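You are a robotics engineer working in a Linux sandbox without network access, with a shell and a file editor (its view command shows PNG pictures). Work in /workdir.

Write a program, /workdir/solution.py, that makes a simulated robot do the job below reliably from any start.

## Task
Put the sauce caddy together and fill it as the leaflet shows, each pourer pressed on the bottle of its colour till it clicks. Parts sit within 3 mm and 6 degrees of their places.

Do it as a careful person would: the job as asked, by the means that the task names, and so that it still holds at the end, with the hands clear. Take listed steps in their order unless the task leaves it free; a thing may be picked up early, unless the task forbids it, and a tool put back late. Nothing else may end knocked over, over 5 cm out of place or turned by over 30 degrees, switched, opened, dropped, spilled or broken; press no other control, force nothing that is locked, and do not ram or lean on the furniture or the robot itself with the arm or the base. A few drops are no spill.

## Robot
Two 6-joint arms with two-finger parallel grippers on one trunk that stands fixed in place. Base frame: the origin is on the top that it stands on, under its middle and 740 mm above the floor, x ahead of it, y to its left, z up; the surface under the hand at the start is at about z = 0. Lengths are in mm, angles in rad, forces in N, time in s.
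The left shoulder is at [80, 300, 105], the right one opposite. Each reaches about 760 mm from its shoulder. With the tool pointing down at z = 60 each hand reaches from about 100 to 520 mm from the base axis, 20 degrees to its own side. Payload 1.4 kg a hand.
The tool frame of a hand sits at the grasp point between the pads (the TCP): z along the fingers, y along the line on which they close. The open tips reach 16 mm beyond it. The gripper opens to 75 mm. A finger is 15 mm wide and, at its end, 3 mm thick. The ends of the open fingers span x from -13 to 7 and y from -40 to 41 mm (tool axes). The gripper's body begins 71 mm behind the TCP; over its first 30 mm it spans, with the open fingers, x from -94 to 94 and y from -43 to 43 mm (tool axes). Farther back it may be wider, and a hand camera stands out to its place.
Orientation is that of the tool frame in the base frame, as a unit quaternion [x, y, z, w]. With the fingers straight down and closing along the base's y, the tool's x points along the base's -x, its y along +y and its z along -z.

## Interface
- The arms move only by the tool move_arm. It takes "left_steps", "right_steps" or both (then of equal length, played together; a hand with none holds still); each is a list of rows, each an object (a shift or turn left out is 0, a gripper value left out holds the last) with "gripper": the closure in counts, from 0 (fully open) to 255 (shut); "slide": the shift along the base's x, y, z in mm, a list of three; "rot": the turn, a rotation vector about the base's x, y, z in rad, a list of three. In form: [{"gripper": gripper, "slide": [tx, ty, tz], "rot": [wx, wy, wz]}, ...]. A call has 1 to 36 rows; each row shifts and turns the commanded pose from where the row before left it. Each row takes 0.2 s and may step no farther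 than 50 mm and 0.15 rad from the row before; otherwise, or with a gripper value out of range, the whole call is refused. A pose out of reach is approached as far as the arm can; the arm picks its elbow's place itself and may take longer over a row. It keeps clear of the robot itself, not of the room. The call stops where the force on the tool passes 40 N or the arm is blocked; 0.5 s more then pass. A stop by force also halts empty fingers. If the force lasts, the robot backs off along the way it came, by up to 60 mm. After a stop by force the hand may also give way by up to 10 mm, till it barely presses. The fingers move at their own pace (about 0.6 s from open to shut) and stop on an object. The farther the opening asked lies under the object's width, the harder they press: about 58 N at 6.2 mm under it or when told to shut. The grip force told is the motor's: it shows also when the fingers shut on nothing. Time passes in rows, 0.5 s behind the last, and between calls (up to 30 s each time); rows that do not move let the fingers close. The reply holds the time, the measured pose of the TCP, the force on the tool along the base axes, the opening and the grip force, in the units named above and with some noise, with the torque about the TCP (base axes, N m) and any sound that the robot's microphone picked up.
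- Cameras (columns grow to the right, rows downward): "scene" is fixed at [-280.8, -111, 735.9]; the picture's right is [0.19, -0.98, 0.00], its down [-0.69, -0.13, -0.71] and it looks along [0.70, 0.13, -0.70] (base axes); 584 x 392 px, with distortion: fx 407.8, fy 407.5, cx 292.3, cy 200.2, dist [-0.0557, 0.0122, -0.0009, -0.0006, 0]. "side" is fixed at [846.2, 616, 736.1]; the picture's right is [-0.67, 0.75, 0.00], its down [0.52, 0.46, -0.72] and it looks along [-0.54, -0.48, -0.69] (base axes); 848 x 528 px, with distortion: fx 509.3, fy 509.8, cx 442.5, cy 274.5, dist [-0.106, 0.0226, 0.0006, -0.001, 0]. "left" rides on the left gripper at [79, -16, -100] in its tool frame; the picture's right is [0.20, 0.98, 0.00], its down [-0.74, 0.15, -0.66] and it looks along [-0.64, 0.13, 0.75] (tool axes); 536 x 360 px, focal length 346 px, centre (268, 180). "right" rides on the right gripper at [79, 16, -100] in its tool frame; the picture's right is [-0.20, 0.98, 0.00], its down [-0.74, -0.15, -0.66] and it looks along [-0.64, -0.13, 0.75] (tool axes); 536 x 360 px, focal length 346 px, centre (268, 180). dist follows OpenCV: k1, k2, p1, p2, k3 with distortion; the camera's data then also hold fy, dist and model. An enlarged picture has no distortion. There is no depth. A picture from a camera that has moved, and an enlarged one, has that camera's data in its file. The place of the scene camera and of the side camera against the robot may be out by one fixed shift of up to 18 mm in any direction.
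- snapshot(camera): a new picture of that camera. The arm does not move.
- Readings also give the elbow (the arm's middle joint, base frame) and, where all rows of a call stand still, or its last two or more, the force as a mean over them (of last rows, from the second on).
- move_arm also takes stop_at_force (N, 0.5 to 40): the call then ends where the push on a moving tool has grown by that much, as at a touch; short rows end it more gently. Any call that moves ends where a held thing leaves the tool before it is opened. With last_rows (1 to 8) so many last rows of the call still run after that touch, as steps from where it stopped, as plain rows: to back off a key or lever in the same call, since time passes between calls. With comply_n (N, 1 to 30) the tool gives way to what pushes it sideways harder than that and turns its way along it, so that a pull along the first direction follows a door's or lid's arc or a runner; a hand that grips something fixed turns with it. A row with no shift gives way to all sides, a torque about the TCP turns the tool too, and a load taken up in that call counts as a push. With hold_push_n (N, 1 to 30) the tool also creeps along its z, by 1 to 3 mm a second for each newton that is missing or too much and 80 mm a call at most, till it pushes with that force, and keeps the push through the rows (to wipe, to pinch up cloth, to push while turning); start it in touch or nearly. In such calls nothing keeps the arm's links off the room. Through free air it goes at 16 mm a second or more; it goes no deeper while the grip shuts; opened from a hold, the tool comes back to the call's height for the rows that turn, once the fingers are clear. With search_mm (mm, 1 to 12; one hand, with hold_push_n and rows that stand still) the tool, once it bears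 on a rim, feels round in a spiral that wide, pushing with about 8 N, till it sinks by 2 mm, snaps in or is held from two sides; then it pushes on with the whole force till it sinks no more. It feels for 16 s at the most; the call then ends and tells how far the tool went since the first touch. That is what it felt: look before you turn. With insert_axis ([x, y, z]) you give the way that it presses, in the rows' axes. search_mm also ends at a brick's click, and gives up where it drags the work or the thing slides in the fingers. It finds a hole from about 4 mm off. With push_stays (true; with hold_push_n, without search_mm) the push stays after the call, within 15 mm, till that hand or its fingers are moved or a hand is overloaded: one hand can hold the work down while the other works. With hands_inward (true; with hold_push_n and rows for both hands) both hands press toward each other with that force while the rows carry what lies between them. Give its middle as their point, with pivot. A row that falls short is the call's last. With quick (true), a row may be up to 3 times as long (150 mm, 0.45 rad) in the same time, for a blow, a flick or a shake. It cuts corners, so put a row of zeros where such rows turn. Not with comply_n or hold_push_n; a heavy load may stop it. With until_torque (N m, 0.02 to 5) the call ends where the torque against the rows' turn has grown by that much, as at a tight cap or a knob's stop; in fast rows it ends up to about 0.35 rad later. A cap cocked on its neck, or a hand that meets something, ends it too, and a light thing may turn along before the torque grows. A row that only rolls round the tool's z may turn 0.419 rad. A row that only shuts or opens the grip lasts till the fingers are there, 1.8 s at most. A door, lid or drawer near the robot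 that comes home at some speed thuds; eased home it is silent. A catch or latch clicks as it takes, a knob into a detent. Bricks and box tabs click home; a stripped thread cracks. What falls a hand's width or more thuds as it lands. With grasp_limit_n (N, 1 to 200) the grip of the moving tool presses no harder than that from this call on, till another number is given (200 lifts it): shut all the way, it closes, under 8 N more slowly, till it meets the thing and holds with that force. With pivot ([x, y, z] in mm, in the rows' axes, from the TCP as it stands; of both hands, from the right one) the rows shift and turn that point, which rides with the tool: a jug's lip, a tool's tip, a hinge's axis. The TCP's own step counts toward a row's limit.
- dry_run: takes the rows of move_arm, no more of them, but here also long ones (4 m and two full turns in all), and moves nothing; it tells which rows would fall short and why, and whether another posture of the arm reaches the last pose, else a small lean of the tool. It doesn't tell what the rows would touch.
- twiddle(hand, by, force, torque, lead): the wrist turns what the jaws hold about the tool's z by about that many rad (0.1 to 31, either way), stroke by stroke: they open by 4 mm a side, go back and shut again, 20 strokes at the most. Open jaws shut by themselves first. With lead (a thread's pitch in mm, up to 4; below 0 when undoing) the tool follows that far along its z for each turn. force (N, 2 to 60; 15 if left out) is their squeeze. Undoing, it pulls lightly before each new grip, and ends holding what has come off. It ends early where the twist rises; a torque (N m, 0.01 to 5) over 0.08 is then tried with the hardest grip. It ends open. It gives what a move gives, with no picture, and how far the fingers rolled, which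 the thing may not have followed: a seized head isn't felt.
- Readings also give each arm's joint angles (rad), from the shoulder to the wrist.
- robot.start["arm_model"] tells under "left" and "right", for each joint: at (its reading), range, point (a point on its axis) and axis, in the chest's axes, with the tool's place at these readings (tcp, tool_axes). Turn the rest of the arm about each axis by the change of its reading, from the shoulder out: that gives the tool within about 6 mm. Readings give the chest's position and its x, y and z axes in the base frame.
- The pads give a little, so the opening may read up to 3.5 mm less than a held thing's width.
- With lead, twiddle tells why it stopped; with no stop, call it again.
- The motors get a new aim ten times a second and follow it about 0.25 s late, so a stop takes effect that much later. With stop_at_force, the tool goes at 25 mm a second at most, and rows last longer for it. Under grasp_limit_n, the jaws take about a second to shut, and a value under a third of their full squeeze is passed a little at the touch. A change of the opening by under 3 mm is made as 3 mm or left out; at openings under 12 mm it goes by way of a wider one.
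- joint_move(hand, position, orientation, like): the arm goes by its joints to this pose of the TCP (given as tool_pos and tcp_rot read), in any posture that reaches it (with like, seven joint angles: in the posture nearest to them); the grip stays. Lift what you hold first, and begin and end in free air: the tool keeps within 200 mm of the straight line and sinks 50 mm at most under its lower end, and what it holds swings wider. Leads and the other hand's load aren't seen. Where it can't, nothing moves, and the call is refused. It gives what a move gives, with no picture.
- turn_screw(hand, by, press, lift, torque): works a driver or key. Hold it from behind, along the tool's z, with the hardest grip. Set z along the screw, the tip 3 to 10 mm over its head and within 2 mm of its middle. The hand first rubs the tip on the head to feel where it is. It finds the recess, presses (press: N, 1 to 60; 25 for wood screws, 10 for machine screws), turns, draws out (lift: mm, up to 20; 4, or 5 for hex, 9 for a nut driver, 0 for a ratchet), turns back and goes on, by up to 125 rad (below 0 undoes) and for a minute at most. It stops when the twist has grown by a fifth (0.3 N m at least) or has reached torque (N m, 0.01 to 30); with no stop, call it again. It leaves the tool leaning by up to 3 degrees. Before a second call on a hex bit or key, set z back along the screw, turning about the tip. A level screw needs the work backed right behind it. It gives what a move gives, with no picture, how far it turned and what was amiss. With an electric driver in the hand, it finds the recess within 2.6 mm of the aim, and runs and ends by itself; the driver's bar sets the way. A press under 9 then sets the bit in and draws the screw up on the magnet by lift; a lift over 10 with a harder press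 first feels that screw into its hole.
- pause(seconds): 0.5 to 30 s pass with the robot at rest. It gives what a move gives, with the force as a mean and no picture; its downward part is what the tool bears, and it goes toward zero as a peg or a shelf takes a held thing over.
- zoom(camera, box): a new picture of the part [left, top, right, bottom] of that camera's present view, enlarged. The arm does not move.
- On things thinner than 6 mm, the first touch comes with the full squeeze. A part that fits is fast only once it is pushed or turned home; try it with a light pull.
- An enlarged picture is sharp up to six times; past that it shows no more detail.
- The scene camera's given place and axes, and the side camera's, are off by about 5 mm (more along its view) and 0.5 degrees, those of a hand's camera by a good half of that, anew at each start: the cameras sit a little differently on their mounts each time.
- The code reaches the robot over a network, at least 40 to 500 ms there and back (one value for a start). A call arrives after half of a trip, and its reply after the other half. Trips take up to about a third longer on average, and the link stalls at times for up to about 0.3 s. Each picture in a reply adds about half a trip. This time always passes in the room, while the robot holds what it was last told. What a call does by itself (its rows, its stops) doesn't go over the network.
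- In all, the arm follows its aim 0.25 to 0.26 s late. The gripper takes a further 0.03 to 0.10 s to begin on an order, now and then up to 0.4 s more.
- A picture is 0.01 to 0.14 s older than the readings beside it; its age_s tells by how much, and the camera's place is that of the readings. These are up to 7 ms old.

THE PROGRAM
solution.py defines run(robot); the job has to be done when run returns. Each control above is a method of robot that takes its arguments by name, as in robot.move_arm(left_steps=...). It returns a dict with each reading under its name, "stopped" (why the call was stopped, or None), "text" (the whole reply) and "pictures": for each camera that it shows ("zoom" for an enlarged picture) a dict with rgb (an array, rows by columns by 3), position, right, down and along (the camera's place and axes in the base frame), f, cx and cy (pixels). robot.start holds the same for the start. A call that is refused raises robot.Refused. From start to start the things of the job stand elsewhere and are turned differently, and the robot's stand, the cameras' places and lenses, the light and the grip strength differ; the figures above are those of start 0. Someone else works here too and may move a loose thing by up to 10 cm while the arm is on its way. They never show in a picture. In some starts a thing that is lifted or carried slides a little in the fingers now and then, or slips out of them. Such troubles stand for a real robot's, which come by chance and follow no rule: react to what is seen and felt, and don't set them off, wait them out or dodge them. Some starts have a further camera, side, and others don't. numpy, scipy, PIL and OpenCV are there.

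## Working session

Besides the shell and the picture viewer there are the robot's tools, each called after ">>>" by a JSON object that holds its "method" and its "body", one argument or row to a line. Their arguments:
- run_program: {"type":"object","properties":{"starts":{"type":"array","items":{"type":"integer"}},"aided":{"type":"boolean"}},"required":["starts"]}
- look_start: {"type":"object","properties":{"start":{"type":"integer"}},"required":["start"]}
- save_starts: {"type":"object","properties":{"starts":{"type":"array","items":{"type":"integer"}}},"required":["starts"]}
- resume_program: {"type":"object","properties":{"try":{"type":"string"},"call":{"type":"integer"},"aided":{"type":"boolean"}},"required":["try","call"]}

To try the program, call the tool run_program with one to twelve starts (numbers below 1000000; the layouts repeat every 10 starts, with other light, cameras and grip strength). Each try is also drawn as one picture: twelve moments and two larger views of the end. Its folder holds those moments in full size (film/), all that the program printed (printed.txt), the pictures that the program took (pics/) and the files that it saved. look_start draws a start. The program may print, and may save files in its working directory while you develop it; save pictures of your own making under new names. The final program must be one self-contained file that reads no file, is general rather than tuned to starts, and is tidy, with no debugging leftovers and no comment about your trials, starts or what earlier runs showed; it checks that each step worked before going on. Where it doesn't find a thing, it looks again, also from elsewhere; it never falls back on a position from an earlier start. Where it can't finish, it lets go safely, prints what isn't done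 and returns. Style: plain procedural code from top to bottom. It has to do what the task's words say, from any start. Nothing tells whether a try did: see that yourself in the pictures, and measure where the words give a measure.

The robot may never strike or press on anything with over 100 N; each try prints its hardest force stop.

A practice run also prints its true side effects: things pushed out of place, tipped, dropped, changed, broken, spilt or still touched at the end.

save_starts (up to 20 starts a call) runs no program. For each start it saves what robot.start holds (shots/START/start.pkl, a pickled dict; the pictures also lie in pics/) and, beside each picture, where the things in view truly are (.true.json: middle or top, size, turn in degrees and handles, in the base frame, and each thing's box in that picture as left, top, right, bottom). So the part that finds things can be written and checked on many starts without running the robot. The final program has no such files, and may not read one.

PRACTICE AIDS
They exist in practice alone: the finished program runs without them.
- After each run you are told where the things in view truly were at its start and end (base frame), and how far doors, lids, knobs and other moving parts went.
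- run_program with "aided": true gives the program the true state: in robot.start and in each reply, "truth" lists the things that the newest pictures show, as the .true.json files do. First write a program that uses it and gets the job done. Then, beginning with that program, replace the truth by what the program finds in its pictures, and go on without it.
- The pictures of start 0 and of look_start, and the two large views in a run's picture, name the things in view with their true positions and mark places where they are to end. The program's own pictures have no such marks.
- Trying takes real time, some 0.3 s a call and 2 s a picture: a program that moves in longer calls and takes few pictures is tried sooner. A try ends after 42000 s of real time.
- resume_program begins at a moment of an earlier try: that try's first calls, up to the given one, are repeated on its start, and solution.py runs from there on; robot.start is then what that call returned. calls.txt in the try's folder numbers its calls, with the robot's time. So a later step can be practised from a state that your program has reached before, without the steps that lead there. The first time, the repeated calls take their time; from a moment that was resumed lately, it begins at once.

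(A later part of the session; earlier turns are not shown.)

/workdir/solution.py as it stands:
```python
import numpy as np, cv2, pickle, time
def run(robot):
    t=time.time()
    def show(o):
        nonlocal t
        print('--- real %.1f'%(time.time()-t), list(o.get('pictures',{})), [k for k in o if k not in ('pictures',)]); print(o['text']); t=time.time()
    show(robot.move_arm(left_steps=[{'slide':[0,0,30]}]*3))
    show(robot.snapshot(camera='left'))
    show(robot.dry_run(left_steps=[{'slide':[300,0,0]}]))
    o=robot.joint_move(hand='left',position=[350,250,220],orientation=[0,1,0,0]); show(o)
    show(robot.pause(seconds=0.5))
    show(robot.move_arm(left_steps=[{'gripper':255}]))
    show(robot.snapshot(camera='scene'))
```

View /workdir/m.png

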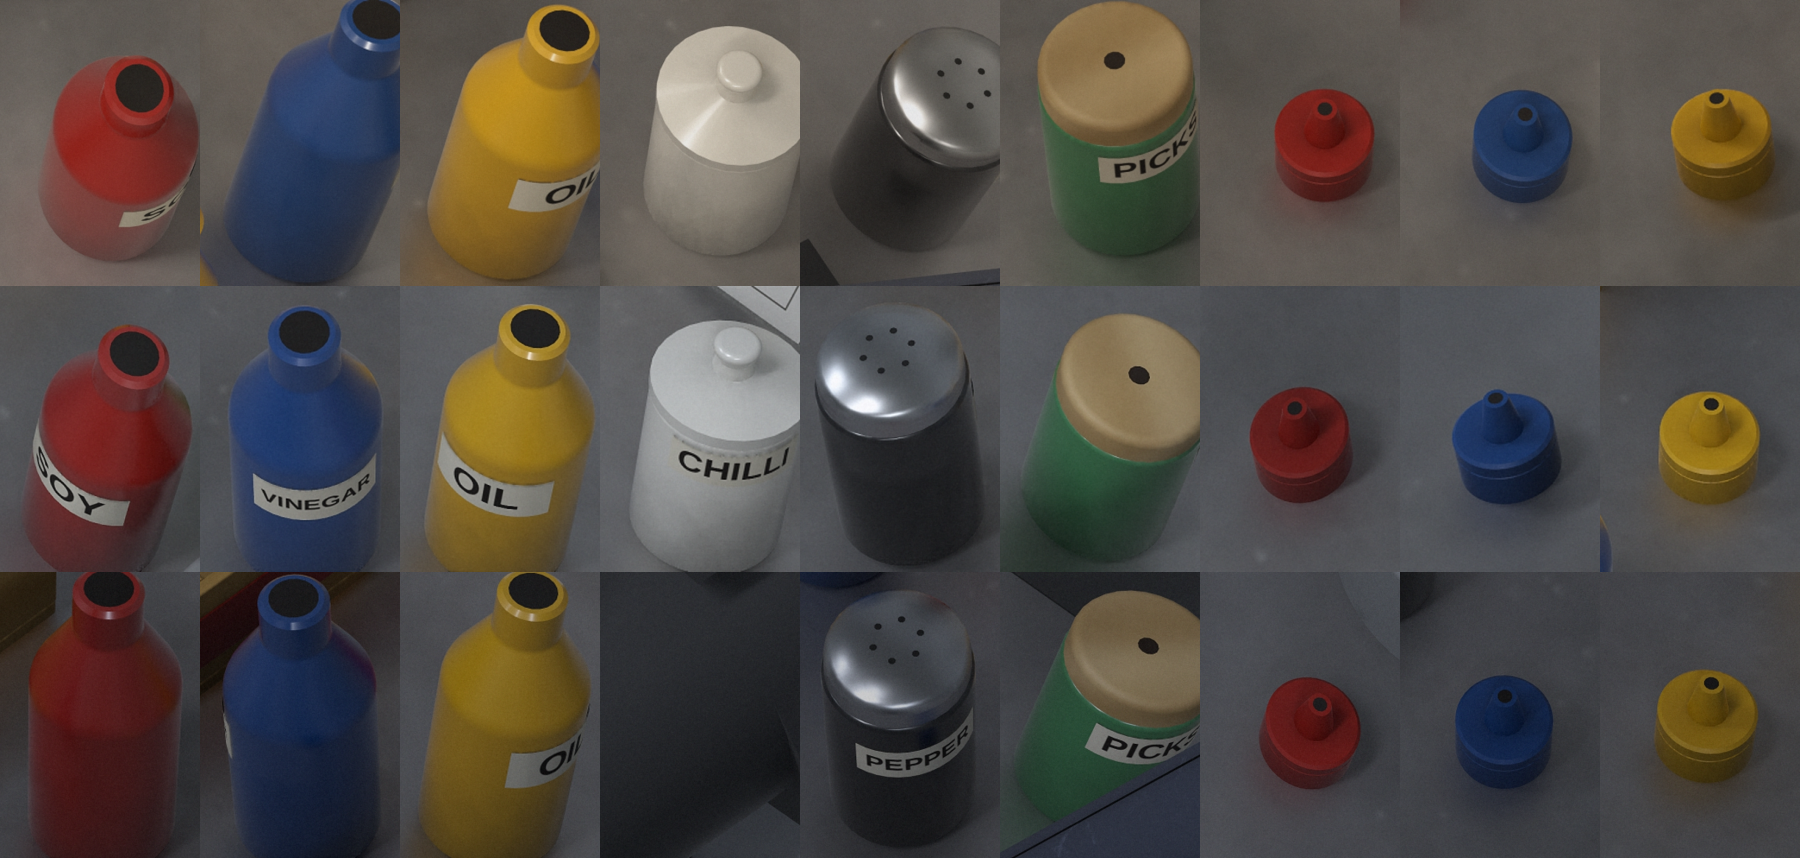

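>>> {"method": "run_program", "body": {
  "starts": [4]
}}

```text
start 4: the program crashed; ended at 1 s after 4 calls; force stops 0; side effects: none; picture: runs/006_start4/film.png
truly, at the start (base frame, mm): caddy middle [404.0, -106.0, 23.0], turned 50.0 degrees; divider middle [637.0, 119.0, 25.0], turned 176.0 degrees; divider middle [633.0, 59.0, 25.0], turned 176.0 degrees; handle board middle [629.0, -1.0, 80.0], turned 176.0 degrees; soy bottle middle [28.0, 104.0, 52.0], turned -68.0 degrees; vinegar bottle middle [242.0, -210.0, 52.0], turned -19.0 degrees; oil bottle middle [213.0, -121.0, 52.0], turned -84.0 degrees; chilli pot middle [190.0, 15.0, 39.0], turned 32.0 degrees; pepper shaker middle [46.0, -101.0, 39.0], turned -23.0 degrees; toothpick pot middle [347.0, 115.0, 35.0], turned -76.0 degrees; red pourer middle [258.0, 86.0, 15.0], turned -36.0 degrees; blue pourer middle [179.0, 78.0, 15.0], turned -166.0 degrees; yellow pourer middle [489.0, 119.0, 15.0], turned 116.0 degrees; leaflet middle [521.0, -377.0, 133.0], turned -176.0 degrees; divider holder middle [633.0, 59.0, 9.0], turned 176.0 degrees
truly, at the end (base frame, mm): caddy middle [404.0, -106.0, 23.0], turned 50.0 degrees; divider middle [637.0, 119.0, 25.0], turned 176.0 degrees; divider middle [633.0, 59.0, 25.0], turned 176.0 degrees; handle board middle [629.0, -1.0, 80.0], turned 176.0 degrees; soy bottle middle [28.0, 104.0, 52.0], turned -68.0 degrees; vinegar bottle middle [242.0, -210.0, 52.0], turned -19.0 degrees; oil bottle middle [213.0, -121.0, 52.0], turned -84.0 degrees; chilli pot middle [190.0, 15.0, 39.0], turned 32.0 degrees; pepper shaker middle [46.0, -101.0, 39.0], turned -23.0 degrees; toothpick pot middle [347.0, 115.0, 35.0], turned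 -76.0 degrees; red pourer middle [258.0, 86.0, 15.0], turned -36.0 degrees; blue pourer middle [179.0, 78.0, 15.0], turned -166.0 degrees; yellow pourer middle [489.0, 119.0, 15.0], turned 116.0 degrees; leaflet middle [521.0, -377.0, 133.0], turned -176.0 degrees; divider holder middle [633.0, 59.0, 9.0], turned 176.0 degrees
--- real 0.7 [] ['stopped', 'text', 'time', 'left_tool_pos', 'left_tcp_rot', 'left_force', 'left_wrist_torque', 'left_width', 'left_grasp_force', 'left_joint angles', 'left_elbow', 'left hand out of reach, approached as far as the arm can', 'right_tool_pos', 'right_tcp_rot', 'right_force', 'right_wrist_torque', 'right_width', 'right_grasp_force', 'right_joint angles', 'right_elbow', "left joints allow a turn about the tool's z of", 'chest position', 'chest axes']
time: 0.8
left_tool_pos: [396.7, 298.0, 153.7]
left_tcp_rot: [-0.001, 1.0, -0.001, 0.0]
left_force: [2.9, -0.6, 0.9]
left_wrist_torque: [0.05, 0.02, -0.02]
left_width: 75.0
left_grasp_force: 0.0
left_joint angles: [0.005, 0.445, 0.0, 1.164, 1.532, 1.569, 0.005]
left_elbow: [194.1, 299.1, 343.0]
left hand out of reach, approached as far as the arm can: row 1 (row 1: joint 4 at its end (1 is at the shoulder); short by 11.0 mm and 0.0 rad)
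right_tool_pos: [397.3, -297.9, 131.5]
right_tcp_rot: [0.003, 1.0, 0.001, -0.001]
right_force: [0.5, 0.0, -0.1]
right_wrist_torque: [-0.01, 0.01, 0.01]
right_width: 75.0
right_grasp_force: 0.0
right_joint angles: [0.005, 0.435, 0.0, 1.269, 1.442, 1.569, 0.01]
right_elbow: [191.2, -298.9, 345.0]
left joints allow a turn about the tool's z of: [2.094, -2.094]
chest position: [-0.1, 0.1, 104.9]
chest axes: [[1.0, 0.0, 0.0], [0.0, 1.0, 0.0], [0.0, 0.0, 1.0]]
--- real 0.3 ['left'] ['stopped', 'text', 'taken']
taken
--- real 0.2 [] ['stopped', 'text', 'left hand would fall short']
left hand would fall short: row 1 (row 1: joint 4 at its end (1 is at the shoulder); short by 296.0 mm and 0.0 rad; no clear posture reaches the last pose from here)
Traceback (most recent call last):
  File "solution.py", line 10, in run
    o=robot.joint_move(hand='left',position=[350,250,220],orientation=[0,1,0,0]); show(o)
Refused: it found no way there; nothing moved
```

```bash
mkdir -p /workdir/dev; cd /workdir/dev; cat > kin0.py <<'E'
import numpy as np
from scipy.spatial.transform import Rotation as Rot
SIDE={'left':1.0,'right':-1.0}
QLO=np.array([-2.583,-1.536,0.035,-1.536,0.035,-2.059]); QHI=np.array([3.019,2.059,3.054,1.536,3.107,2.059])
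L1,L2,A2,L4,L6,X6=264.0,252.24,0.2402,74.1,166.1,44.2
def rx(a): c,s=np.cos(a),np.sin(a); return np.array([[1,0,0],[0,c,-s],[0,s,c]])
def ry(a): c,s=np.cos(a),np.sin(a); return np.array([[c,0,s],[0,1,0],[-s,0,c]])
def rz(a): c,s=np.cos(a),np.sin(a); return np.array([[c,-s,0],[s,c,0],[0,0,1]])
def pose(R,p):
    T=np.eye(4); T[:3,:3]=R; T[:3,3]=p; return T
def fk(h,q):
    s=SIDE[h]
    R=rz(-s*q[0]); p=np.array([60,300*s,105.])+R@[20,0,0]
    p=p+R@ry(q[1])@[0,0,L1]
    p=p+R@ry(q[1]+q[2]-A2)@[0,0,L2]
    R=R@ry(q[1]+q[2]+q[3]); p=p+R@[0,0,L4]
    R=R@rx(-s*(q[4]-np.pi/2))@rz(-s*q[5])
    return pose(R,p+R@[X6,0,L6])
def ik(h,T):
    s=SIDE[h]; R=T[:3,:3]
    w=T[:3,3]-R@[X6,0,L6]-[60,300*s,105.]
    a=np.arctan2(w[1],w[0]); M=rz(-a)@R
    b=-np.arcsin(np.clip(M[1,2],-1,1)); p=np.arctan2(M[0,2],M[2,2])%(2*np.pi)
    c=np.arctan2(M[1,0],M[1,1])
    r=np.hypot(w[0],w[1])-20-L4*np.sin(p); z=w[2]-L4*np.cos(p)
    k=(r*r+z*z-L1*L1-L2*L2)/(2*L1*L2)
    if k>1: return None
    e=np.arccos(k); q2=np.arctan2(r,z)-np.arctan2(L2*np.sin(e),L1+L2*np.cos(e))
    q=np.array([-s*a,q2,e+A2,p-q2-e-A2,np.pi/2-s*b,-s*c])
    return q if (q>QLO).all() and (q<QHI).all() else None
def readT(o,h): return pose(Rot.from_quat(o[h+'_tcp_rot']).as_matrix(),o[h+'_tool_pos'])
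def readq(o,h): return np.array(o[h+'_joint angles'])[[0,1,3,4,5,6]]
def diff(A,B): return B[:3,3]-A[:3,3], Rot.from_matrix(B[:3,:3]@A[:3,:3].T).as_rotvec()
def toolR(az,tilt,roll=0): return rz(az)@ry(np.pi-tilt)@rz(roll)
def jrows(h,T0,q1,sp=30,rs=0.1):
    q0=ik(h,T0); n=1
    while True:
        Ts=[T0]+[fk(h,q0+(q1-q0)*(i+1)/n) for i in range(n)]
        D=[diff(a,b) for a,b in zip(Ts,Ts[1:])]
        if all(np.linalg.norm(d)<=sp and np.linalg.norm(w)<=rs for d,w in D): break
        n+=1
    return [{'slide':d.tolist(),'rot':w.tolist()} for d,w in D]
E
python3 - <<'E'
import sys; sys.path.insert(0,'/workdir/dev')
from kin0 import *
import pickle
np.set_printoptions(precision=3,suppress=True)
for s in (0,1,2,7):
    d=pickle.load(open(f'/workdir/shots/{s}/start.pkl','rb'))
    for h in SIDE:
        print(s,h,*diff(fk(h,readq(d,h)),readT(d,h)), ik(h,readT(d,h))-readq(d,h), readq(d,h))
# height limits for tilt
for tilt in (0,10,20,30,45,55):
    print('tilt',tilt,[ (r,max([z for z in range(0,500,5) if ik('right',pose(toolR(0,np.radians(tilt)),[60+r,-300,z])) is not None] or [-1])) for r in range(100,720,50)])
E
```

```text
0 left [-0.043 -0.466  0.076] [-0.    -0.001  0.   ] [ 0.001 -0.002  0.002 -0.002 -0.     0.001] [0.003 0.435 1.271 1.435 1.569 0.005]
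0 right [ 0.063 -0.072  0.205] [ 0. -0.  0.] [-0.    -0.    -0.001  0.    -0.    -0.   ] [0.005 0.072 1.73  1.342 1.567 0.007]
1 left [ 0.222 -0.278 -0.368] [-0.001 -0.    -0.002] [ 0.     0.     0.001 -0.002 -0.001 -0.002] [0.003 0.429 1.318 1.389 1.566 0.007]
1 right [ 0.25   0.53  -0.002] [ 0.002 -0.002  0.002] [ 0.001 -0.001  0.001 -0.002 -0.002 -0.001] [0.211 0.429 1.279 1.433 1.569 0.209]
2 left [0.293 0.075 0.324] [-0.001 -0.002  0.002] [-0.001  0.001 -0.003  0.001 -0.002  0.001] [-0.993  0.03   1.782  1.328  1.581 -0.993]
2 right [ 0.483 -0.175  0.194] [ 0.    -0.     0.002] [-0.     0.001 -0.002  0.001 -0.    -0.002] [0.005 0.072 1.73  1.34  1.567 0.007]
7 left [ 0.125 -0.146 -0.285] [-0.    -0.    -0.002] [ 0.001 -0.     0.001 -0.001 -0.    -0.001] [0.003 0.435 1.267 1.438 1.567 0.007]
7 right [ 0.72  -0.304 -0.13 ] [-0.001 -0.     0.   ] [-0.001  0.003 -0.002 -0.     0.001 -0.001] [0.201 0.066 1.735 1.344 1.567 0.197]
tilt 0 [(100, 145), (150, 170), (200, 175), (250, 175), (300, 165), (350, 145), (400, 110), (450, 50), (500, -1), (550, -1), (600, -1), (650, -1), (700, -1)]
tilt 10 [(100, 165), (150, 195), (200, 210), (250, 215), (300, 210), (350, 195), (400, 170), (450, 125), (500, 45), (550, -1), (600, -1), (650, -1), (700, -1)]
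tilt 20 [(100, 190), (150, 225), (200, 250), (250, 255), (300, 255), (350, 250), (400, 225), (450, 190), (500, 135), (550, 25), (600, -1), (650, -1), (700, -1)]
tilt 30 [(100, 225), (150, 265), (200, 290), (250, 300), (300, 305), (350, 295), (400, 280), (450, 250), (500, 200), (550, 130), (600, 10), (650, -1), (700, -1)]
tilt 45 [(100, 290), (150, 330), (200, 360), (250, 370), (300, 375), (350, 370), (400, 355), (450, 330), (500, 290), (550, 240), (600, 170), (650, 60), (700, -1)]
tilt 55 [(100, -1), (150, 385), (200, 410), (250, 420), (300, 425), (350, 420), (400, 400), (450, 375), (500, 340), (550, 300), (600, 245), (650, 165), (700, 15)]
```

```bash
cd /workdir; cat > dev/hdr.py <<'E'
import cv2, pickle, time
np.set_printoptions(precision=2,suppress=True,linewidth=160)
def projd(c,P):
    d=np.array(P,float)-c['position']; z=d@c['along']
    x,y=(d@c['right'])/z,(d@c['down'])/z
    k=1
    if 'dist' in c:
        r2=x*x+y*y; k=1+c['dist'][0]*r2+c['dist'][1]*r2*r2
    return np.array([c['cx']+c['f']*x*k, c['cy']+c['f']*y*k]), z
class X:
    def __init__(s,robot):
        s.r=robot; s.o=robot.start; s.cmd={h:readT(robot.start,h) for h in SIDE}; s.log=[]
    def rows(s,h,rows,**k):
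        for i in range(0,len(rows),36):
            s.o=s.r.move_arm(**{h+'_steps':rows[i:i+36]},**k)
            ex=[x for x in s.o if ' ' in x and not x.startswith('chest') and 'joint angles' not in x and 'joints allow' not in x]
            if s.o['stopped'] or ex: print('  !',s.o['stopped'],[(x,s.o[x]) for x in ex])
    def go(s,h,T,**k):
        q=ik(h,T); assert q is not None, T
        s.rows(h,jrows(h,s.cmd[h],q)+[{}],**k); s.cmd[h]=T
        d,w=diff(T,readT(s.o,h)); print(h,'go',T[:3,3],'err',d,np.degrees(w),'q err',np.degrees(readq(s.o,h)-q),'F',s.o[h+'_force'])
    def lin(s,h,d,n=1,**k):
        s.rows(h,[{'slide':(np.array(d)/n).tolist()}]*n+[{}],**k); s.cmd[h]=s.cmd[h].copy(); s.cmd[h][:3,3]+=d
        e,w=diff(s.cmd[h],readT(s.o,h)); print(h,'lin',d,'err',e,np.degrees(w),'F',s.o[h+'_force'],s.o['time'])
    def zoom(s,cam,P,R,tag=''):
        c=s.r.start['pictures'][cam]; H,W=c['rgb'].shape[:2]
        uv,z=projd(c,P); r=c['f']*R/z
        box=[int(max(0,uv[0]-r*W/H)),int(max(0,uv[1]-r)),int(min(W,uv[0]+r*W/H)),int(min(H,uv[1]+r))]
        try: p=s.r.zoom(camera=cam,box=box)['pictures']['zoom']
        except s.r.Refused as e: return
        s.log.append((tag,cam,p,{k:v for k,v in s.o.items() if k not in('pictures','text')}))
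    def snap(s,cam,tag=''):
        o=s.r.snapshot(camera=cam); p=o['pictures'][cam]
        s.log.append((tag,cam,p,{k:v for k,v in s.o.items() if k not in('pictures','text')}))
    def save(s):
        pickle.dump((s.r.start.get('truth'),s.log),open('log.pkl','wb'))
E
cat > dev/e1.py <<'E'
def run(robot):
    x=X(robot); h='left'; R=np.radians
    x.snap(h,'open')
    for i in range(3): x.lin(h,[0,0,0])
    for g in (64,128,192,255):
        x.rows(h,[{'gripper':g},{}]); print(g,x.o['left_width']); x.snap(h,'g%d'%g)
    x.rows(h,[{'gripper':0},{}])
    for az,t,ro in [(0,10,0),(0,10,90),(0,10,-90),(0,80,0),(0,80,90),(0,80,-90),(-60,70,0),(50,70,0)]:
        T=pose(toolR(R(az),R(t),R(ro)),[380,270,170] if t<20 else [480,270,230])
        x.go(h,T)
        for c in ('scene','side'): x.zoom(c,T[:3,3]-T[:3,2]*90-T[:3,0]*20,150,'grip')
    x.go(h,pose(toolR(0,R(10)),[380,270,150]))
    for d in ([1,0,0],)*5+([-1,0,0],)*8+([0,1,0],)*5+([0,-1,0],)*8+([0,0,-1],)*5+([0,0,1],)*12: x.lin(h,np.array(d)*2.)
    x.save()
E
cat dev/kin0.py dev/hdr.py dev/e1.py > solution.py
```

```text
(no output)
```

>>> {"method": "run_program", "body": {
  "starts": [4],
  "aided": true
}}

```text
start 4: the program ran to its end; ended at 97 s after 81 calls; force stops 0; side effects: none; picture: runs/007_start4/film.png
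truly, at the start (base frame, mm): caddy middle [404.0, -106.0, 23.0], turned 50.0 degrees; divider middle [637.0, 119.0, 25.0], turned 176.0 degrees; divider middle [633.0, 59.0, 25.0], turned 176.0 degrees; handle board middle [629.0, -1.0, 80.0], turned 176.0 degrees; soy bottle middle [28.0, 104.0, 52.0], turned -68.0 degrees; vinegar bottle middle [242.0, -210.0, 52.0], turned -19.0 degrees; oil bottle middle [213.0, -121.0, 52.0], turned -84.0 degrees; chilli pot middle [190.0, 15.0, 39.0], turned 32.0 degrees; pepper shaker middle [46.0, -101.0, 39.0], turned -23.0 degrees; toothpick pot middle [347.0, 115.0, 35.0], turned -76.0 degrees; red pourer middle [258.0, 86.0, 15.0], turned -36.0 degrees; blue pourer middle [179.0, 78.0, 15.0], turned -166.0 degrees; yellow pourer middle [489.0, 119.0, 15.0], turned 116.0 degrees; leaflet middle [521.0, -377.0, 133.0], turned -176.0 degrees; divider holder middle [633.0, 59.0, 9.0], turned 176.0 degrees
truly, at the end (base frame, mm): caddy middle [404.0, -106.0, 23.0], turned 50.0 degrees; divider middle [637.0, 119.0, 25.0], turned 176.0 degrees; divider middle [633.0, 59.0, 25.0], turned 176.0 degrees; handle board middle [629.0, -1.0, 80.0], turned 176.0 degrees; soy bottle middle [28.0, 104.0, 52.0], turned -68.0 degrees; vinegar bottle middle [242.0, -210.0, 52.0], turned -19.0 degrees; oil bottle middle [213.0, -121.0, 52.0], turned -84.0 degrees; chilli pot middle [190.0, 15.0, 39.0], turned 32.0 degrees; pepper shaker middle [46.0, -101.0, 39.0], turned -23.0 degrees; toothpick pot middle [347.0, 115.0, 35.0], turned -76.0 degrees; red pourer middle [258.0, 86.0, 15.0], turned -36.0 degrees; blue pourer middle [179.0, 78.0, 15.0], turned -166.0 degrees; yellow pourer middle [489.0, 119.0, 15.0], turned 116.0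 degrees; leaflet middle [521.0, -377.0, 133.0], turned -176.0 degrees; divider holder middle [633.0, 59.0, 9.0], turned 176.0 degrees
err [-0.6  0.3 -1.1] [-0.15  0.24  0.45] F [1.7, -0.6, 0.5] 70.2
left lin [0. 2. 0.] err [-0.6  0.7 -1.2] [-0.04  0.24  0.46] F [1.8, -0.8, 0.6] 71.2
left lin [0. 2. 0.] err [-0.1  0.5 -0.6] [-0.03  0.13  0.34] F [0.3, -0.3, 0.3] 72.2
left lin [0. 2. 0.] err [-0.2  0.1 -0.6] [-0.03  0.13  0.34] F [1.9, 0.3, 0.5] 73.2
left lin [ 0. -2.  0.] err [-0.4  0.9 -1.3] [-0.02  0.13  0.23] F [1.8, -0.1, 0.7] 74.1
left lin [ 0. -2.  0.] err [ 0.   0.9 -0.3] [-0.12  0.02  0.1 ] F [-0.1, 1.1, -0.3] 75.1
left lin [ 0. -2.  0.] err [-0.2  0.4 -0.3] [-0.24  0.13  0.09] F [-1.5, 1.0, -1.1] 76.1
left lin [ 0. -2.  0.] err [-0.2  0.7 -0.3] [-0.25  0.02  0.21] F [0.0, 0.2, -0.8] 77.0
left lin [ 0. -2.  0.] err [-0.5  1.2 -0.3] [-0.24  0.02  0.09] F [-0.8, 0.4, -0.2] 78.0
left lin [ 0. -2.  0.] err [-0.1  0.2 -0.4] [-0.35  0.02  0.08] F [-1.5, -1.2, -0.9] 79.0
left lin [ 0. -2.  0.] err [-0.1  0.6 -0.1] [-0.35  0.02  0.08] F [-1.5, 0.4, -0.4] 79.9
left lin [ 0. -2.  0.] err [ 0.4  0.8 -0.3] [-0.34  0.02 -0.03] F [-1.3, 0.3, -0.6] 80.9
left lin [ 0.  0. -2.] err [0.2 0.2 0.2] [-0.34  0.13 -0.03] F [0.3, 0.1, 0.0] 81.9
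left lin [ 0.  0. -2.] err [ 0.2 -0.1  0.4] [-0.35  0.13  0.08] F [0.4, 0.1, 1.2] 82.8
left lin [ 0.  0. -2.] err [-0.1 -0.2  0.1] [-0.35  0.24  0.08] F [0.8, -0.4, -0.2] 83.8
left lin [ 0.  0. -2.] err [-0.2 -0.3 -0.6] [-0.35  0.24  0.08] F [1.4, 0.4, 0.3] 84.8
left lin [ 0.  0. -2.] err [ 0.1 -0.1 -0.6] [-0.35  0.24  0.08] F [1.5, 0.5, 1.0] 85.7
left lin [0. 0. 2.] err [ 0.   0.4 -1.2] [-0.36  0.13  0.2 ] F [-0.2, 0.5, -0.9] 86.7
left lin [0. 0. 2.] err [ 0.5 -0.4 -2. ] [-0.35  0.13  0.08] F [-0.5, -0.6, -0.9] 87.7
left lin [0. 0. 2.] err [ 0.1  0.1 -0.8] [-0.36  0.13  0.2 ] F [-0.4, -0.5, -0.1] 88.7
left lin [0. 0. 2.] err [ 0.3  0.2 -0.4] [-0.36  0.02  0.2 ] F [-0.4, 0.8, -1.0] 89.6
left lin [0. 0. 2.] err [ 0.4 -0.5 -0.3] [-0.35 -0.1   0.08] F [-2.0, 0.4, -1.4] 90.6
left lin [0. 0. 2.] err [ 0.8  0.4 -0.5] [-0.36 -0.1   0.2 ] F [-1.5, -0.5, -1.1] 91.5
left lin [0. 0. 2.] err [ 0.1  0.4 -0.5] [-0.36  0.02  0.2 ] F [-2.2, 1.3, -1.3] 92.5
left lin [0. 0. 2.] err [ 0.3 -0.2 -0.5] [-0.35 -0.1   0.08] F [-1.0, -0.2, -1.4] 93.5
left lin [0. 0. 2.] err [ 0.9 -0.1  0. ] [-0.36 -0.1   0.2 ] F [-2.2, 0.0, -1.2] 94.5
left lin [0. 0. 2.] err [ 0.5  0.  -0.1] [-0.36 -0.1   0.2 ] F [-1.8, 1.0, -0.2] 95.5
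left lin [0. 0. 2.] err [ 0.9 -0.6 -0.3] [-0.35 -0.1   0.08] F [-3.0, 2.1, -2.5] 96.4
left lin [0. 0. 2.] err [ 0.   0.  -0.8] [-0.36  0.02  0.2 ] F [-1.5, 0.5, -1.0] 97.4
```

```bash
cd /workdir; ls -l --time-style=full-iso runs/007_start4/{solution.py,log.pkl} | awk '{print $7,$9}'; head -24 runs/007_start4/printed.txt; python3 - <<'E'
import pickle,numpy as np,cv2
T,L=pickle.load(open('runs/007_start4/log.pkl','rb'))
ims=[cv2.resize(np.clip(255*(p['rgb'][:,:,::-1]/255.)**.6,0,255).astype('u1'),(480,310),interpolation=cv2.INTER_AREA) for t,c,p,o in L if t=='grip']
ims+=[cv2.resize(p['rgb'][:,:,::-1],(480,310),interpolation=cv2.INTER_AREA) for t,c,p,o in L if t in('open','g64','g192','g255')]
cv2.imwrite('m.png',np.vstack([np.hstack(ims[i:i+4]) for i in range(0,len(ims),4)]))
E
```

```text
07:54:38.874110543 runs/007_start4/log.pkl
07:52:54.814543362 runs/007_start4/solution.py
  ! None [('left_mean force', [0.09, 0.02, -0.03]), ('right_mean force', [0.37, 0.2, 0.13])]
left lin [0, 0, 0] err [ 0.  -0.2  0. ] [-0.   -0.   -0.11] F [-0.3, 1.0, 0.9] 1.1
  ! None [('left_mean force', [0.22, 0.16, -0.25]), ('right_mean force', [0.12, 0.05, 0.04])]
left lin [0, 0, 0] err [ 0.  -0.2  0. ] [-0.   -0.   -0.11] F [0.6, 0.1, 0.3] 2.0
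  ! None [('left_mean force', [0.15, -0.15, 0.19]), ('right_mean force', [0.04, 0.09, 0.2])]
left lin [0, 0, 0] err [ 0.  -0.2  0. ] [-0.   -0.   -0.11] F [0.1, -0.4, 0.6] 3.0
  ! None [('left_mean force', [0.06, -0.11, 0.09]), ('right_mean force', [0.12, -0.06, -0.11])]
64 56.1
  ! None [('left_mean force', [0.32, -0.32, 0.29]), ('right_mean force', [0.17, 0.17, 0.32])]
128 37.0
  ! None [('left_mean force', [0.34, 0.02, 0.31]), ('right_mean force', [0.09, 0.02, 0.0])]
192 18.9
  ! None [('left_mean force', [0.05, 0.18, 0.25]), ('right_mean force', [0.27, -0.1, 0.21])]
255 0.0
  ! None [('left_mean force', [-0.22, -0.21, -0.23]), ('right_mean force', [0.24, 0.01, 0.09])]
left go [380. 270. 170.] err [-0.3 -0.5 -0.6] [-0.31  0.13 -0.37] q err [-0.02  0.02  0.2  -0.03 -0.36 -0.35] F [-1.1, -0.7, -2.0]
left go [380. 270. 170.] err [0.  0.  0.2] [-0.17  0.1   0.07] q err [-0.2   0.07 -0.05  0.13 -0.27 -0.06] F [3.0, -0.9, 0.9]
left go [380. 270. 170.] err [-0.2  0.2  0.1] [ 0.09 -0.14 -0.07] q err [-0.02 -0.12  0.12 -0.02  0.1  -0.05] F [1.2, 0.1, 0.3]
left go [480. 270. 230.] err [ 0.2  0.  -1.2] [-0.01  0.39 -0.16] q err [-0.06  0.07 -0.16  0.29 -0.3   0.07] F [1.0, 1.3, 1.0]
left go [480. 270. 230.] err [ 0.4  0.4 -1. ] [-0.01  0.21 -0.11] q err [-0.15  0.01  0.02  0.12 -0.18  0.15] F [-1.0, -0.6, 0.9]
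left go [480. 270. 230.] err [ 0.1  0.4 -1.4] [ 0.07 -0.08  0.17] q err [ 0.08  0.05  0.35 -0.6   0.21 -0.07] F [0.6, 0.1, 0.5]
left go [480. 270. 230.] err [0.4 0.7 0.1] [-0.02 -0.05 -0.06] q err [-0.14  0.25 -0.26  0.35 -0.15 -0.45] F [-1.1, -2.0, -1.3]
left go [480. 270. 230.] err [-0.2  0.3  0.3] [-0.01  0.12 -0.13] q err [-0.04 -0.15  0.14 -0.07 -0.08 -0.12] F [-1.0, 1.8, -0.7]
left go [380. 270. 150.] err [0.1 0.5 0.1] [-0.14 -0.1   0.33] q err [-0.14 -0.03  0.06 -0.01 -0.07  0.17] F [-1.3, -0.2, -0.3]
```

View /workdir/m.png

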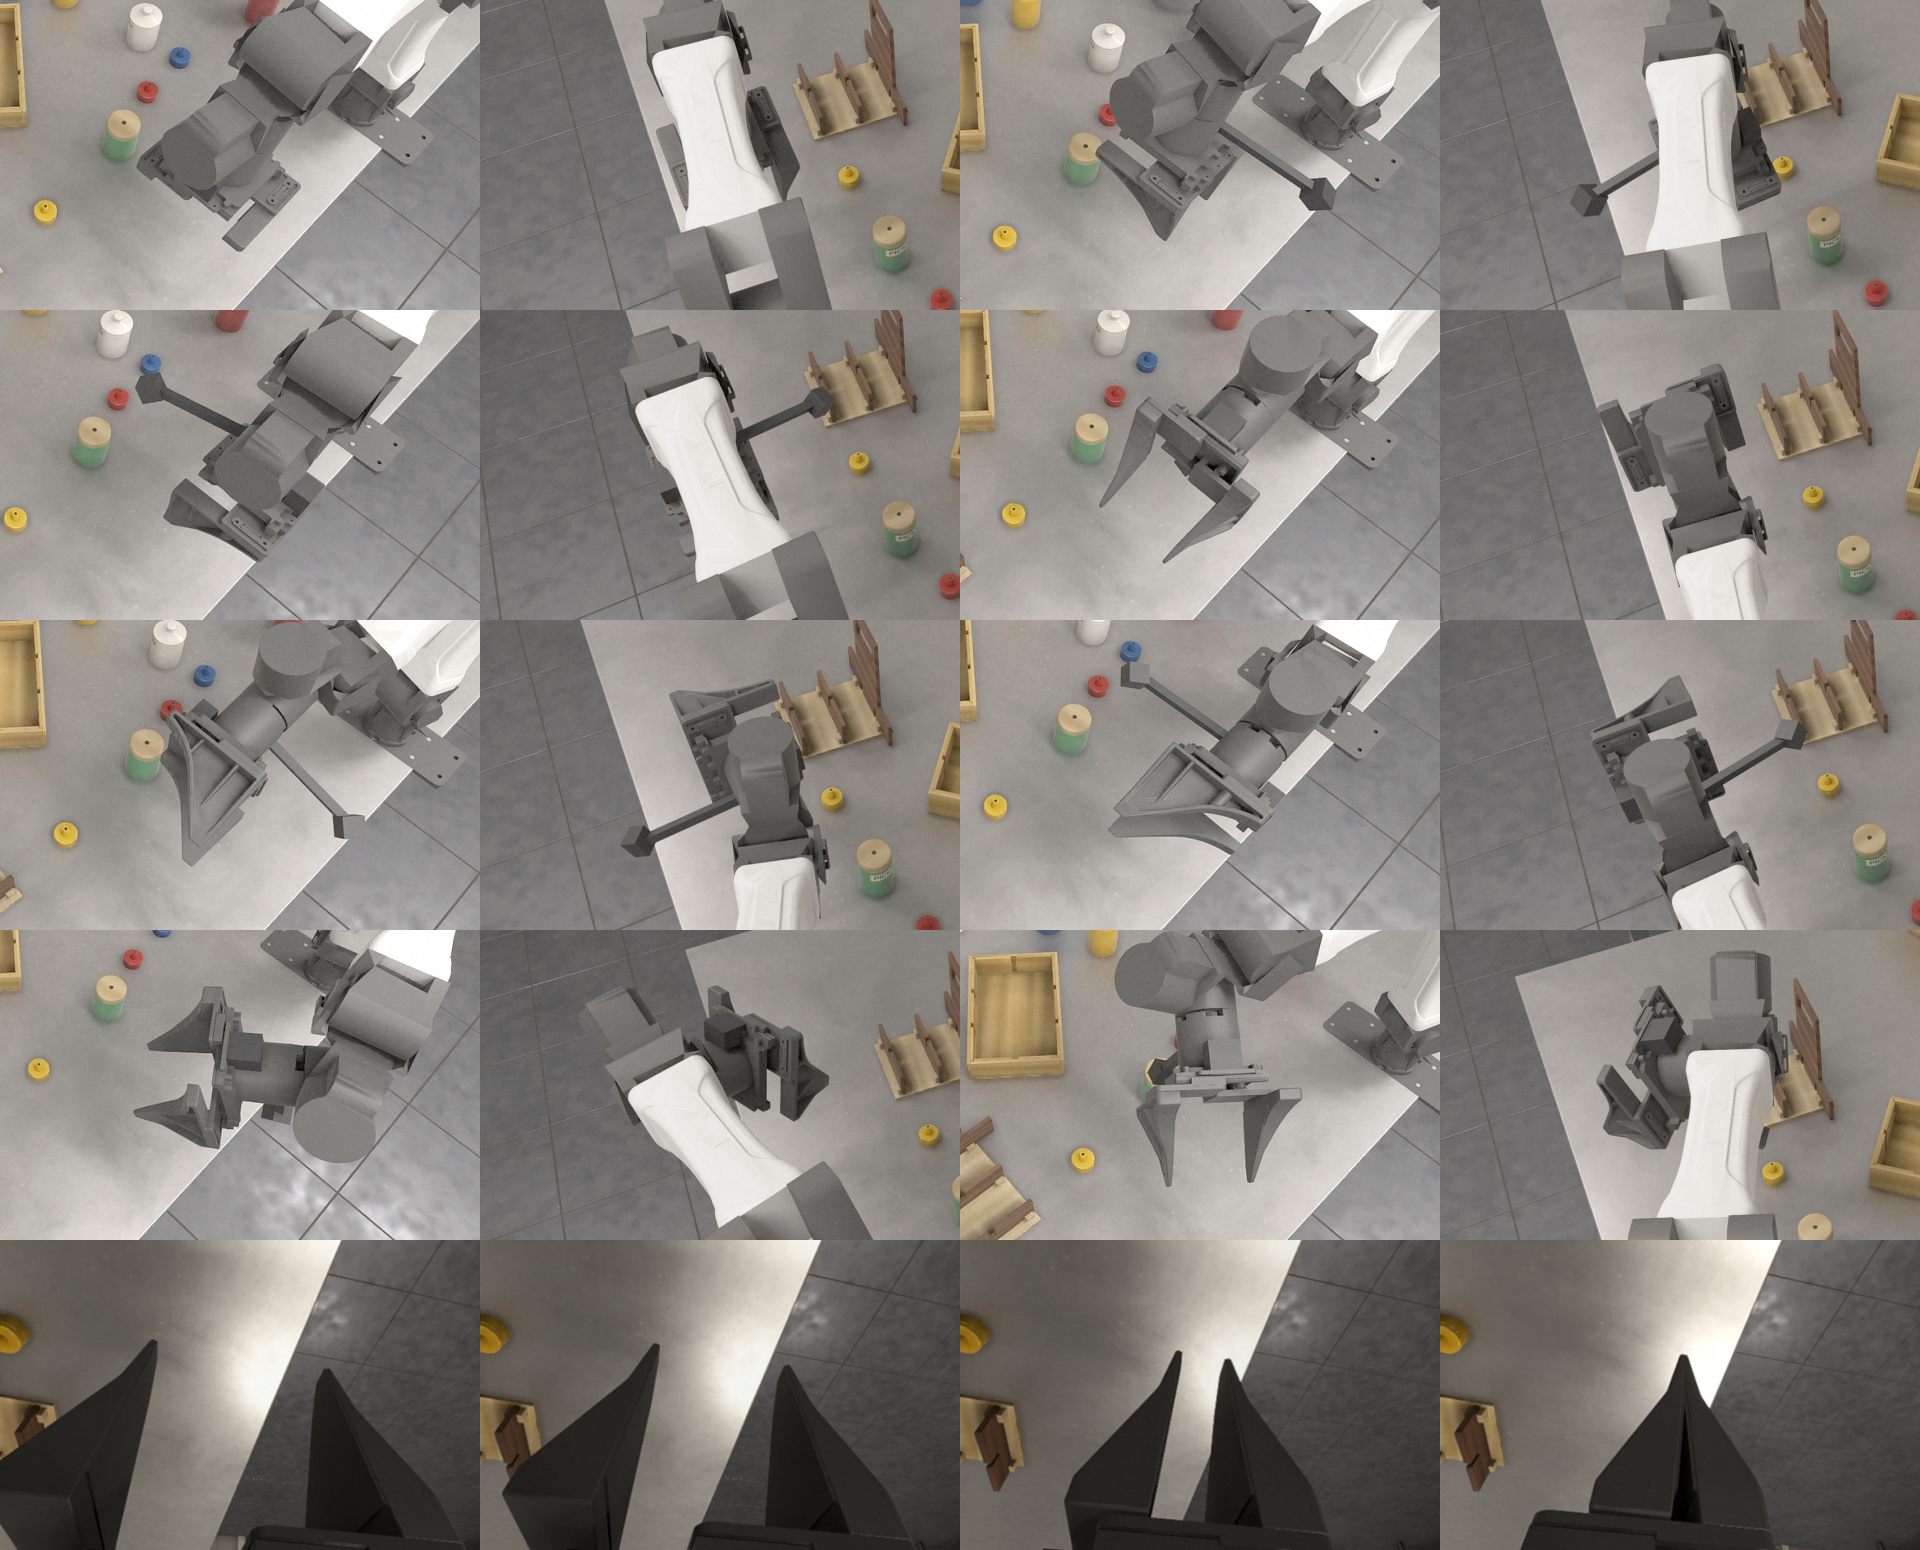

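```bash
cd /workdir/dev; cat > fit0.py <<'E'
import numpy as np, cv2
from kin0 import *
def camT(p):
    R=np.array([p['right'],p['down'],p['along']]).T; U,_,V=np.linalg.svd(R); return pose(U@V,p['position'])
def app(T,P): return P@T[:3,:3].T+T[:3,3]
def inv(T): return pose(T[:3,:3].T,-T[:3,:3].T@T[:3,3])
def exp(v): return pose(Rot.from_rotvec(v[3:]).as_matrix(),v[:3])
def log(T): return np.r_[T[:3,3],Rot.from_matrix(T[:3,:3]).as_rotvec()]
def pix(p,Pc): return Pc[...,:2]/Pc[...,2:]*p['f']+[p['cx'],p['cy']]
def box_edges(lo,hi):
    E=[]
    for a in range(3):
        b,c=(a+1)%3,(a+2)%3
        for u in (lo[b],hi[b]):
            for v in (lo[c],hi[c]):
                p=np.zeros(3);p[b]=u;p[c]=v;q=p.copy();p[a]=lo[a];q[a]=hi[a];E.append((p,q))
    return E
def sample(E,step):
    P=[];D=[];I=[]
    for i,(a,b) in enumerate(E):
        a=np.array(a,float);b=np.array(b,float);L=np.linalg.norm(b-a);n=max(1,int(L/step))
        t=(np.arange(n)+.5)/n; P.append(a+t[:,None]*(b-a)); D.append(np.tile((b-a)/L,(n,1))); I+= [i]*n
    return np.vstack(P),np.vstack(D),np.array(I)
def hidden(P,C,B,eps=.15):
    B=np.array(B,float); d=(C-P)[:,None,:]; d=np.where(abs(d)<1e-9,1e-9,d)
    t1=(B[None,:,0]+eps-P[:,None])/d; t2=(B[None,:,1]-eps-P[:,None])/d
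    lo=np.minimum(t1,t2).max(2); hi=np.maximum(t1,t2).min(2)
    return ((hi>np.maximum(lo,0))&(lo<1)).any(1)
def feat(rgb,s=1.0):
    f=np.log(rgb.astype('f4')+12); f=cv2.GaussianBlur(f,(0,0),s)
    L=f.mean(2); return np.dstack([L,(f[...,0]-f[...,2])*1.2,(f[...,1]-L)*2])
def search(F,uv,n,R):
    s=np.arange(-R-1,R+2); t=np.stack([-n[:,1],n[:,0]],1); acc=0
    for k in (-2,0,2):
        g=(uv[:,None]+n[:,None]*s[None,:,None]+t[:,None]*k).astype('f4')
        acc=acc+cv2.remap(F,g[...,0],g[...,1],cv2.INTER_LINEAR,borderMode=cv2.BORDER_REPLICATE)
    G=np.linalg.norm(acc[:,2:]-acc[:,:-2],axis=2)/3
    pk=(G[:,1:-1]>=G[:,:-2])&(G[:,1:-1]>G[:,2:])
    sub=.5*(G[:,:-2]-G[:,2:])/np.minimum(G[:,:-2]-2*G[:,1:-1]+G[:,2:],-1e-6)
    return s[2:-2]+np.clip(sub,-.5,.5),G[:,1:-1]*pk
def fit(p,T,E,B,sig=(12,8,5,3,2,1.5,1,1),prior=(30,30,30,.1,.1,.1),mask=None,step=3,off=-0.5):
    F=feat(p['rgb']); H,W=F.shape[:2]; P0,D0,I0=sample(E,step); T0=T; Wp=np.diag(1/np.array(prior)**2)
    for sg in sig:
        vis=~hidden(P0,inv(T)[:3,3],B); uv=pix(p,app(T,P0))+off
        vis&=(uv[:,0]>3)&(uv[:,1]>3)&(uv[:,0]<W-4)&(uv[:,1]<H-4)
        if mask is not None: vis[vis]&=~mask[uv[vis,1].astype(int),uv[vis,0].astype(int)]
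        P,D,uv=P0[vis],D0[vis],uv[vis]
        if len(P)<10: return T,None
        t=pix(p,app(T,P+D*.1))+off-uv; t/=np.linalg.norm(t,axis=1)[:,None]; n=np.stack([t[:,1],-t[:,0]],1)
        s,G=search(F,uv,n,int(sg*2.5+3)); g=G**2/(G**2+.06**2)
        for it in range(3):
            Pc=app(T,P); cur=((pix(p,Pc)+off-uv)*n).sum(1)
            w=g*np.exp(-.5*((s-cur[:,None])/sg)**2); w2=w/(w.sum(1,keepdims=True)+.15)
            ws=w2.sum(1); r=(w2*s).sum(1)/(ws+1e-9)-cur
            a=np.c_[n,-(n*Pc[:,:2]).sum(1)/Pc[:,2]]*p['f']/Pc[:,2:]; a=a@T[:3,:3]
            J=np.c_[a,np.cross(P,a)]; A=J.T@(J*ws[:,None])/sg**2*.3
            T=T@exp(np.linalg.solve(A+Wp,J.T@(ws*r)/sg**2*.3-Wp@log(inv(T0)@T)))
    return T,dict(uv=uv,n=n,r=r,w=ws,I=I0[vis],A=A,q=ws.mean(),P=P)
def draw(p,T,E,B,sc=1,col=(0,255,0),im=None,step=1):
    if im is None: im=cv2.resize(np.clip(255*(p['rgb'][:,:,::-1]/255.)**.7,0,255).astype('u1'),None,fx=sc,fy=sc,interpolation=cv2.INTER_CUBIC)
    P,D,I=sample(E,step); P=P[~hidden(P,inv(T)[:3,3],B)]
    for u,v in (pix(p,app(T,P))*sc-.5).round().astype(int):
        if 0<=u<im.shape[1] and 0<=v<im.shape[0]: im[v,u]=col
    return im
def thingT(t): return pose(rz(np.radians(t['yaw'])),[t['centre'][0],t['centre'][1],0])
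def rectify(p,T,o,ex,ey,xr,yr,res):
    u,v=np.meshgrid(np.arange(xr[0],xr[1],res),np.arange(yr[1],yr[0],-res))
    P=np.array(o)+u[...,None]*np.array(ex)+v[...,None]*np.array(ey)
    uv=(pix(p,app(T,P))-.5).astype('f4')
    return cv2.remap(p['rgb'][:,:,::-1].copy(),uv[...,0],uv[...,1],cv2.INTER_CUBIC)
E
cat > t1.py <<'E'
from fit0 import *
import pickle
np.set_printoptions(precision=2,suppress=True,linewidth=160)
a,b=93.5,64.25
E=box_edges([-a,-b,0],[a,b,46]); B=[([-a,-b,0],[a,b,46])]
tops=[];walls=[];ends=[]
for s in [0,1,2,3,4,5,16,7,8,9]:
    Tr,out=pickle.load(open(f'../runs/005_start{s}/z.pkl','rb'))
    t=[t for t in Tr if t['name']=='caddy'][0]
    for cam,n,p in out:
        if n!='caddy': continue
        T0=inv(camT(p))@thingT(t)
        # coarse shift by colour
        f=p['rgb'].astype('f4'); m=((f[...,0]-f[...,2])/(f[...,0]+10)>.35).astype('f4')
        c=cv2.convexHull(pix(p,app(T0,np.array([e[k] for e in E for k in (0,1)]))).astype('i4')); tm=np.zeros_like(m); cv2.fillConvexPoly(tm,c,1)
        r=cv2.matchTemplate(cv2.copyMakeBorder(m*2-1,100,100,100,100,cv2.BORDER_CONSTANT,value=0),tm,cv2.TM_CCORR); _,_,_,l=cv2.minMaxLoc(r)
        T0[:2,3]+=(np.array(l)-100)*T0[2,3]/p['f']
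        T,r=fit(p,T0,E,B,prior=(10,10,10,.01,.01,.02),sig=(8,5,3,2,1.5,1,1))
        Tw=camT(p)@T; print(s,cam,'q %.2f'%r['q'],Tw[:3,3]-thingT(t)[:3,3],np.degrees(log(inv(thingT(t))@Tw)[3:]), 'mm/px %.2f'%(T[2,3]/p['f']), inv(T)[:3,3])
        if r['q']>.55:
            tops.append(rectify(p,T,[0,0,46],[1,0,0],[0,1,0],(-100,100),(-70,70),.125))
            C=inv(T)[:3,3]
            if abs(C[1])>400: walls.append(rectify(p,T,[0,-np.sign(C[1])*55.5,0],[1,0,0],[0,0,1],(-100,100),(0,50),.125))
med=np.median(np.array([t/t[40:70].mean() for t in tops]),0)*130
cv2.imwrite('../m.png',np.vstack([np.clip(med,0,255).astype('u1'),walls[0],walls[2]]))
E
python3 t1.py
```

```text
0 scene q 0.84 [ 4.14 -8.44 -3.13] [-0.27  0.17  0.15] mm/px 0.47 [-686.77  457.25  739.17]
0 side q 0.80 [-11.86  -8.07   7.27] [-0.16 -0.37 -0.16] mm/px 0.36 [623.45  95.35 725.09]
1 scene q 0.82 [ 0.28 -4.84 -3.94] [-0.54  0.74 -0.43] mm/px 0.47 [-299.06  615.29  798.76]
1 side q 0.82 [-19.3   -9.27  -6.7 ] [ 0.71 -0.42  0.19] mm/px 0.36 [631.97 -89.   795.31]
2 scene q 0.85 [-7.54  6.49 -2.36] [-0.18  0.14  0.44] mm/px 0.48 [ 433.43 -542.73  898.34]
2 side q 0.83 [ 0.15 -2.96  0.82] [-0.34  0.42  0.43] mm/px 0.35 [  914.32 -1248.21  1022.56]
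3 scene q 0.69 [-16.19  -3.23   3.05] [ 1.25 -0.12  0.14] mm/px 0.48 [-337.57  637.29  605.74]
3 side q 0.55 [ 8.74 -2.75 -5.35] [-0.73  0.78 -1.16] mm/px 0.36 [-399.98 -576.55  770.74]
4 scene q 0.85 [-2.94  2.73 -0.7 ] [-0.01 -1.61 -0.55] mm/px 0.47 [603.26  38.12 894.2 ]
4 side q 0.79 [  2.23 -12.39  -0.45] [-0.92  0.49 -0.72] mm/px 0.35 [-54.13 672.12 876.42]
5 scene q 0.85 [ -1.6  -13.49   8.1 ] [ 0.53 -0.46 -0.14] mm/px 0.48 [-357.88 -353.72  817.7 ]
5 side q 0.80 [ 0.8  -9.    4.98] [ 0.46 -1.46 -0.28] mm/px 0.35 [ 713.96 -303.13 1070.41]
16 scene q 0.84 [  5.32  -3.81 -11.56] [-0.08 -0.09  0.21] mm/px 0.48 [-758.07  694.69 1509.34]
16 side q 0.40 [ 35.58  -5.39 -24.23] [ 0.05 -1.17 -1.  ] mm/px 0.35 [1196.3   703.56 1084.35]
7 scene q 0.85 [-4.36 -1.06 -1.67] [-0.07  0.07 -0.25] mm/px 0.48 [-584.93 -229.46  813.82]
7 side q 0.85 [-8.93 -5.09 -0.24] [ 0.03 -0.56 -0.28] mm/px 0.35 [-894.3  -791.76 1341.05]
8 scene q 0.45 [ 55.71 -22.32  23.43] [-2.67 -0.21 -0.28] mm/px 0.48 [-545.3  -673.65  690.11]
8 side q 0.70 [-10.7   -3.07  -1.81] [ 2.29  0.52 -1.2 ] mm/px 0.35 [442.62 900.09 917.86]
9 scene q 0.75 [-9.38 -4.62 -1.55] [-0.41 -0.09 -0.6 ] mm/px 0.47 [-662.18 -505.25 1080.2 ]
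9 side q 0.82 [ -9.2   -7.22 -13.32] [-2.02 -0.36  0.  ] mm/px 0.36 [209.   435.99 849.83]
```

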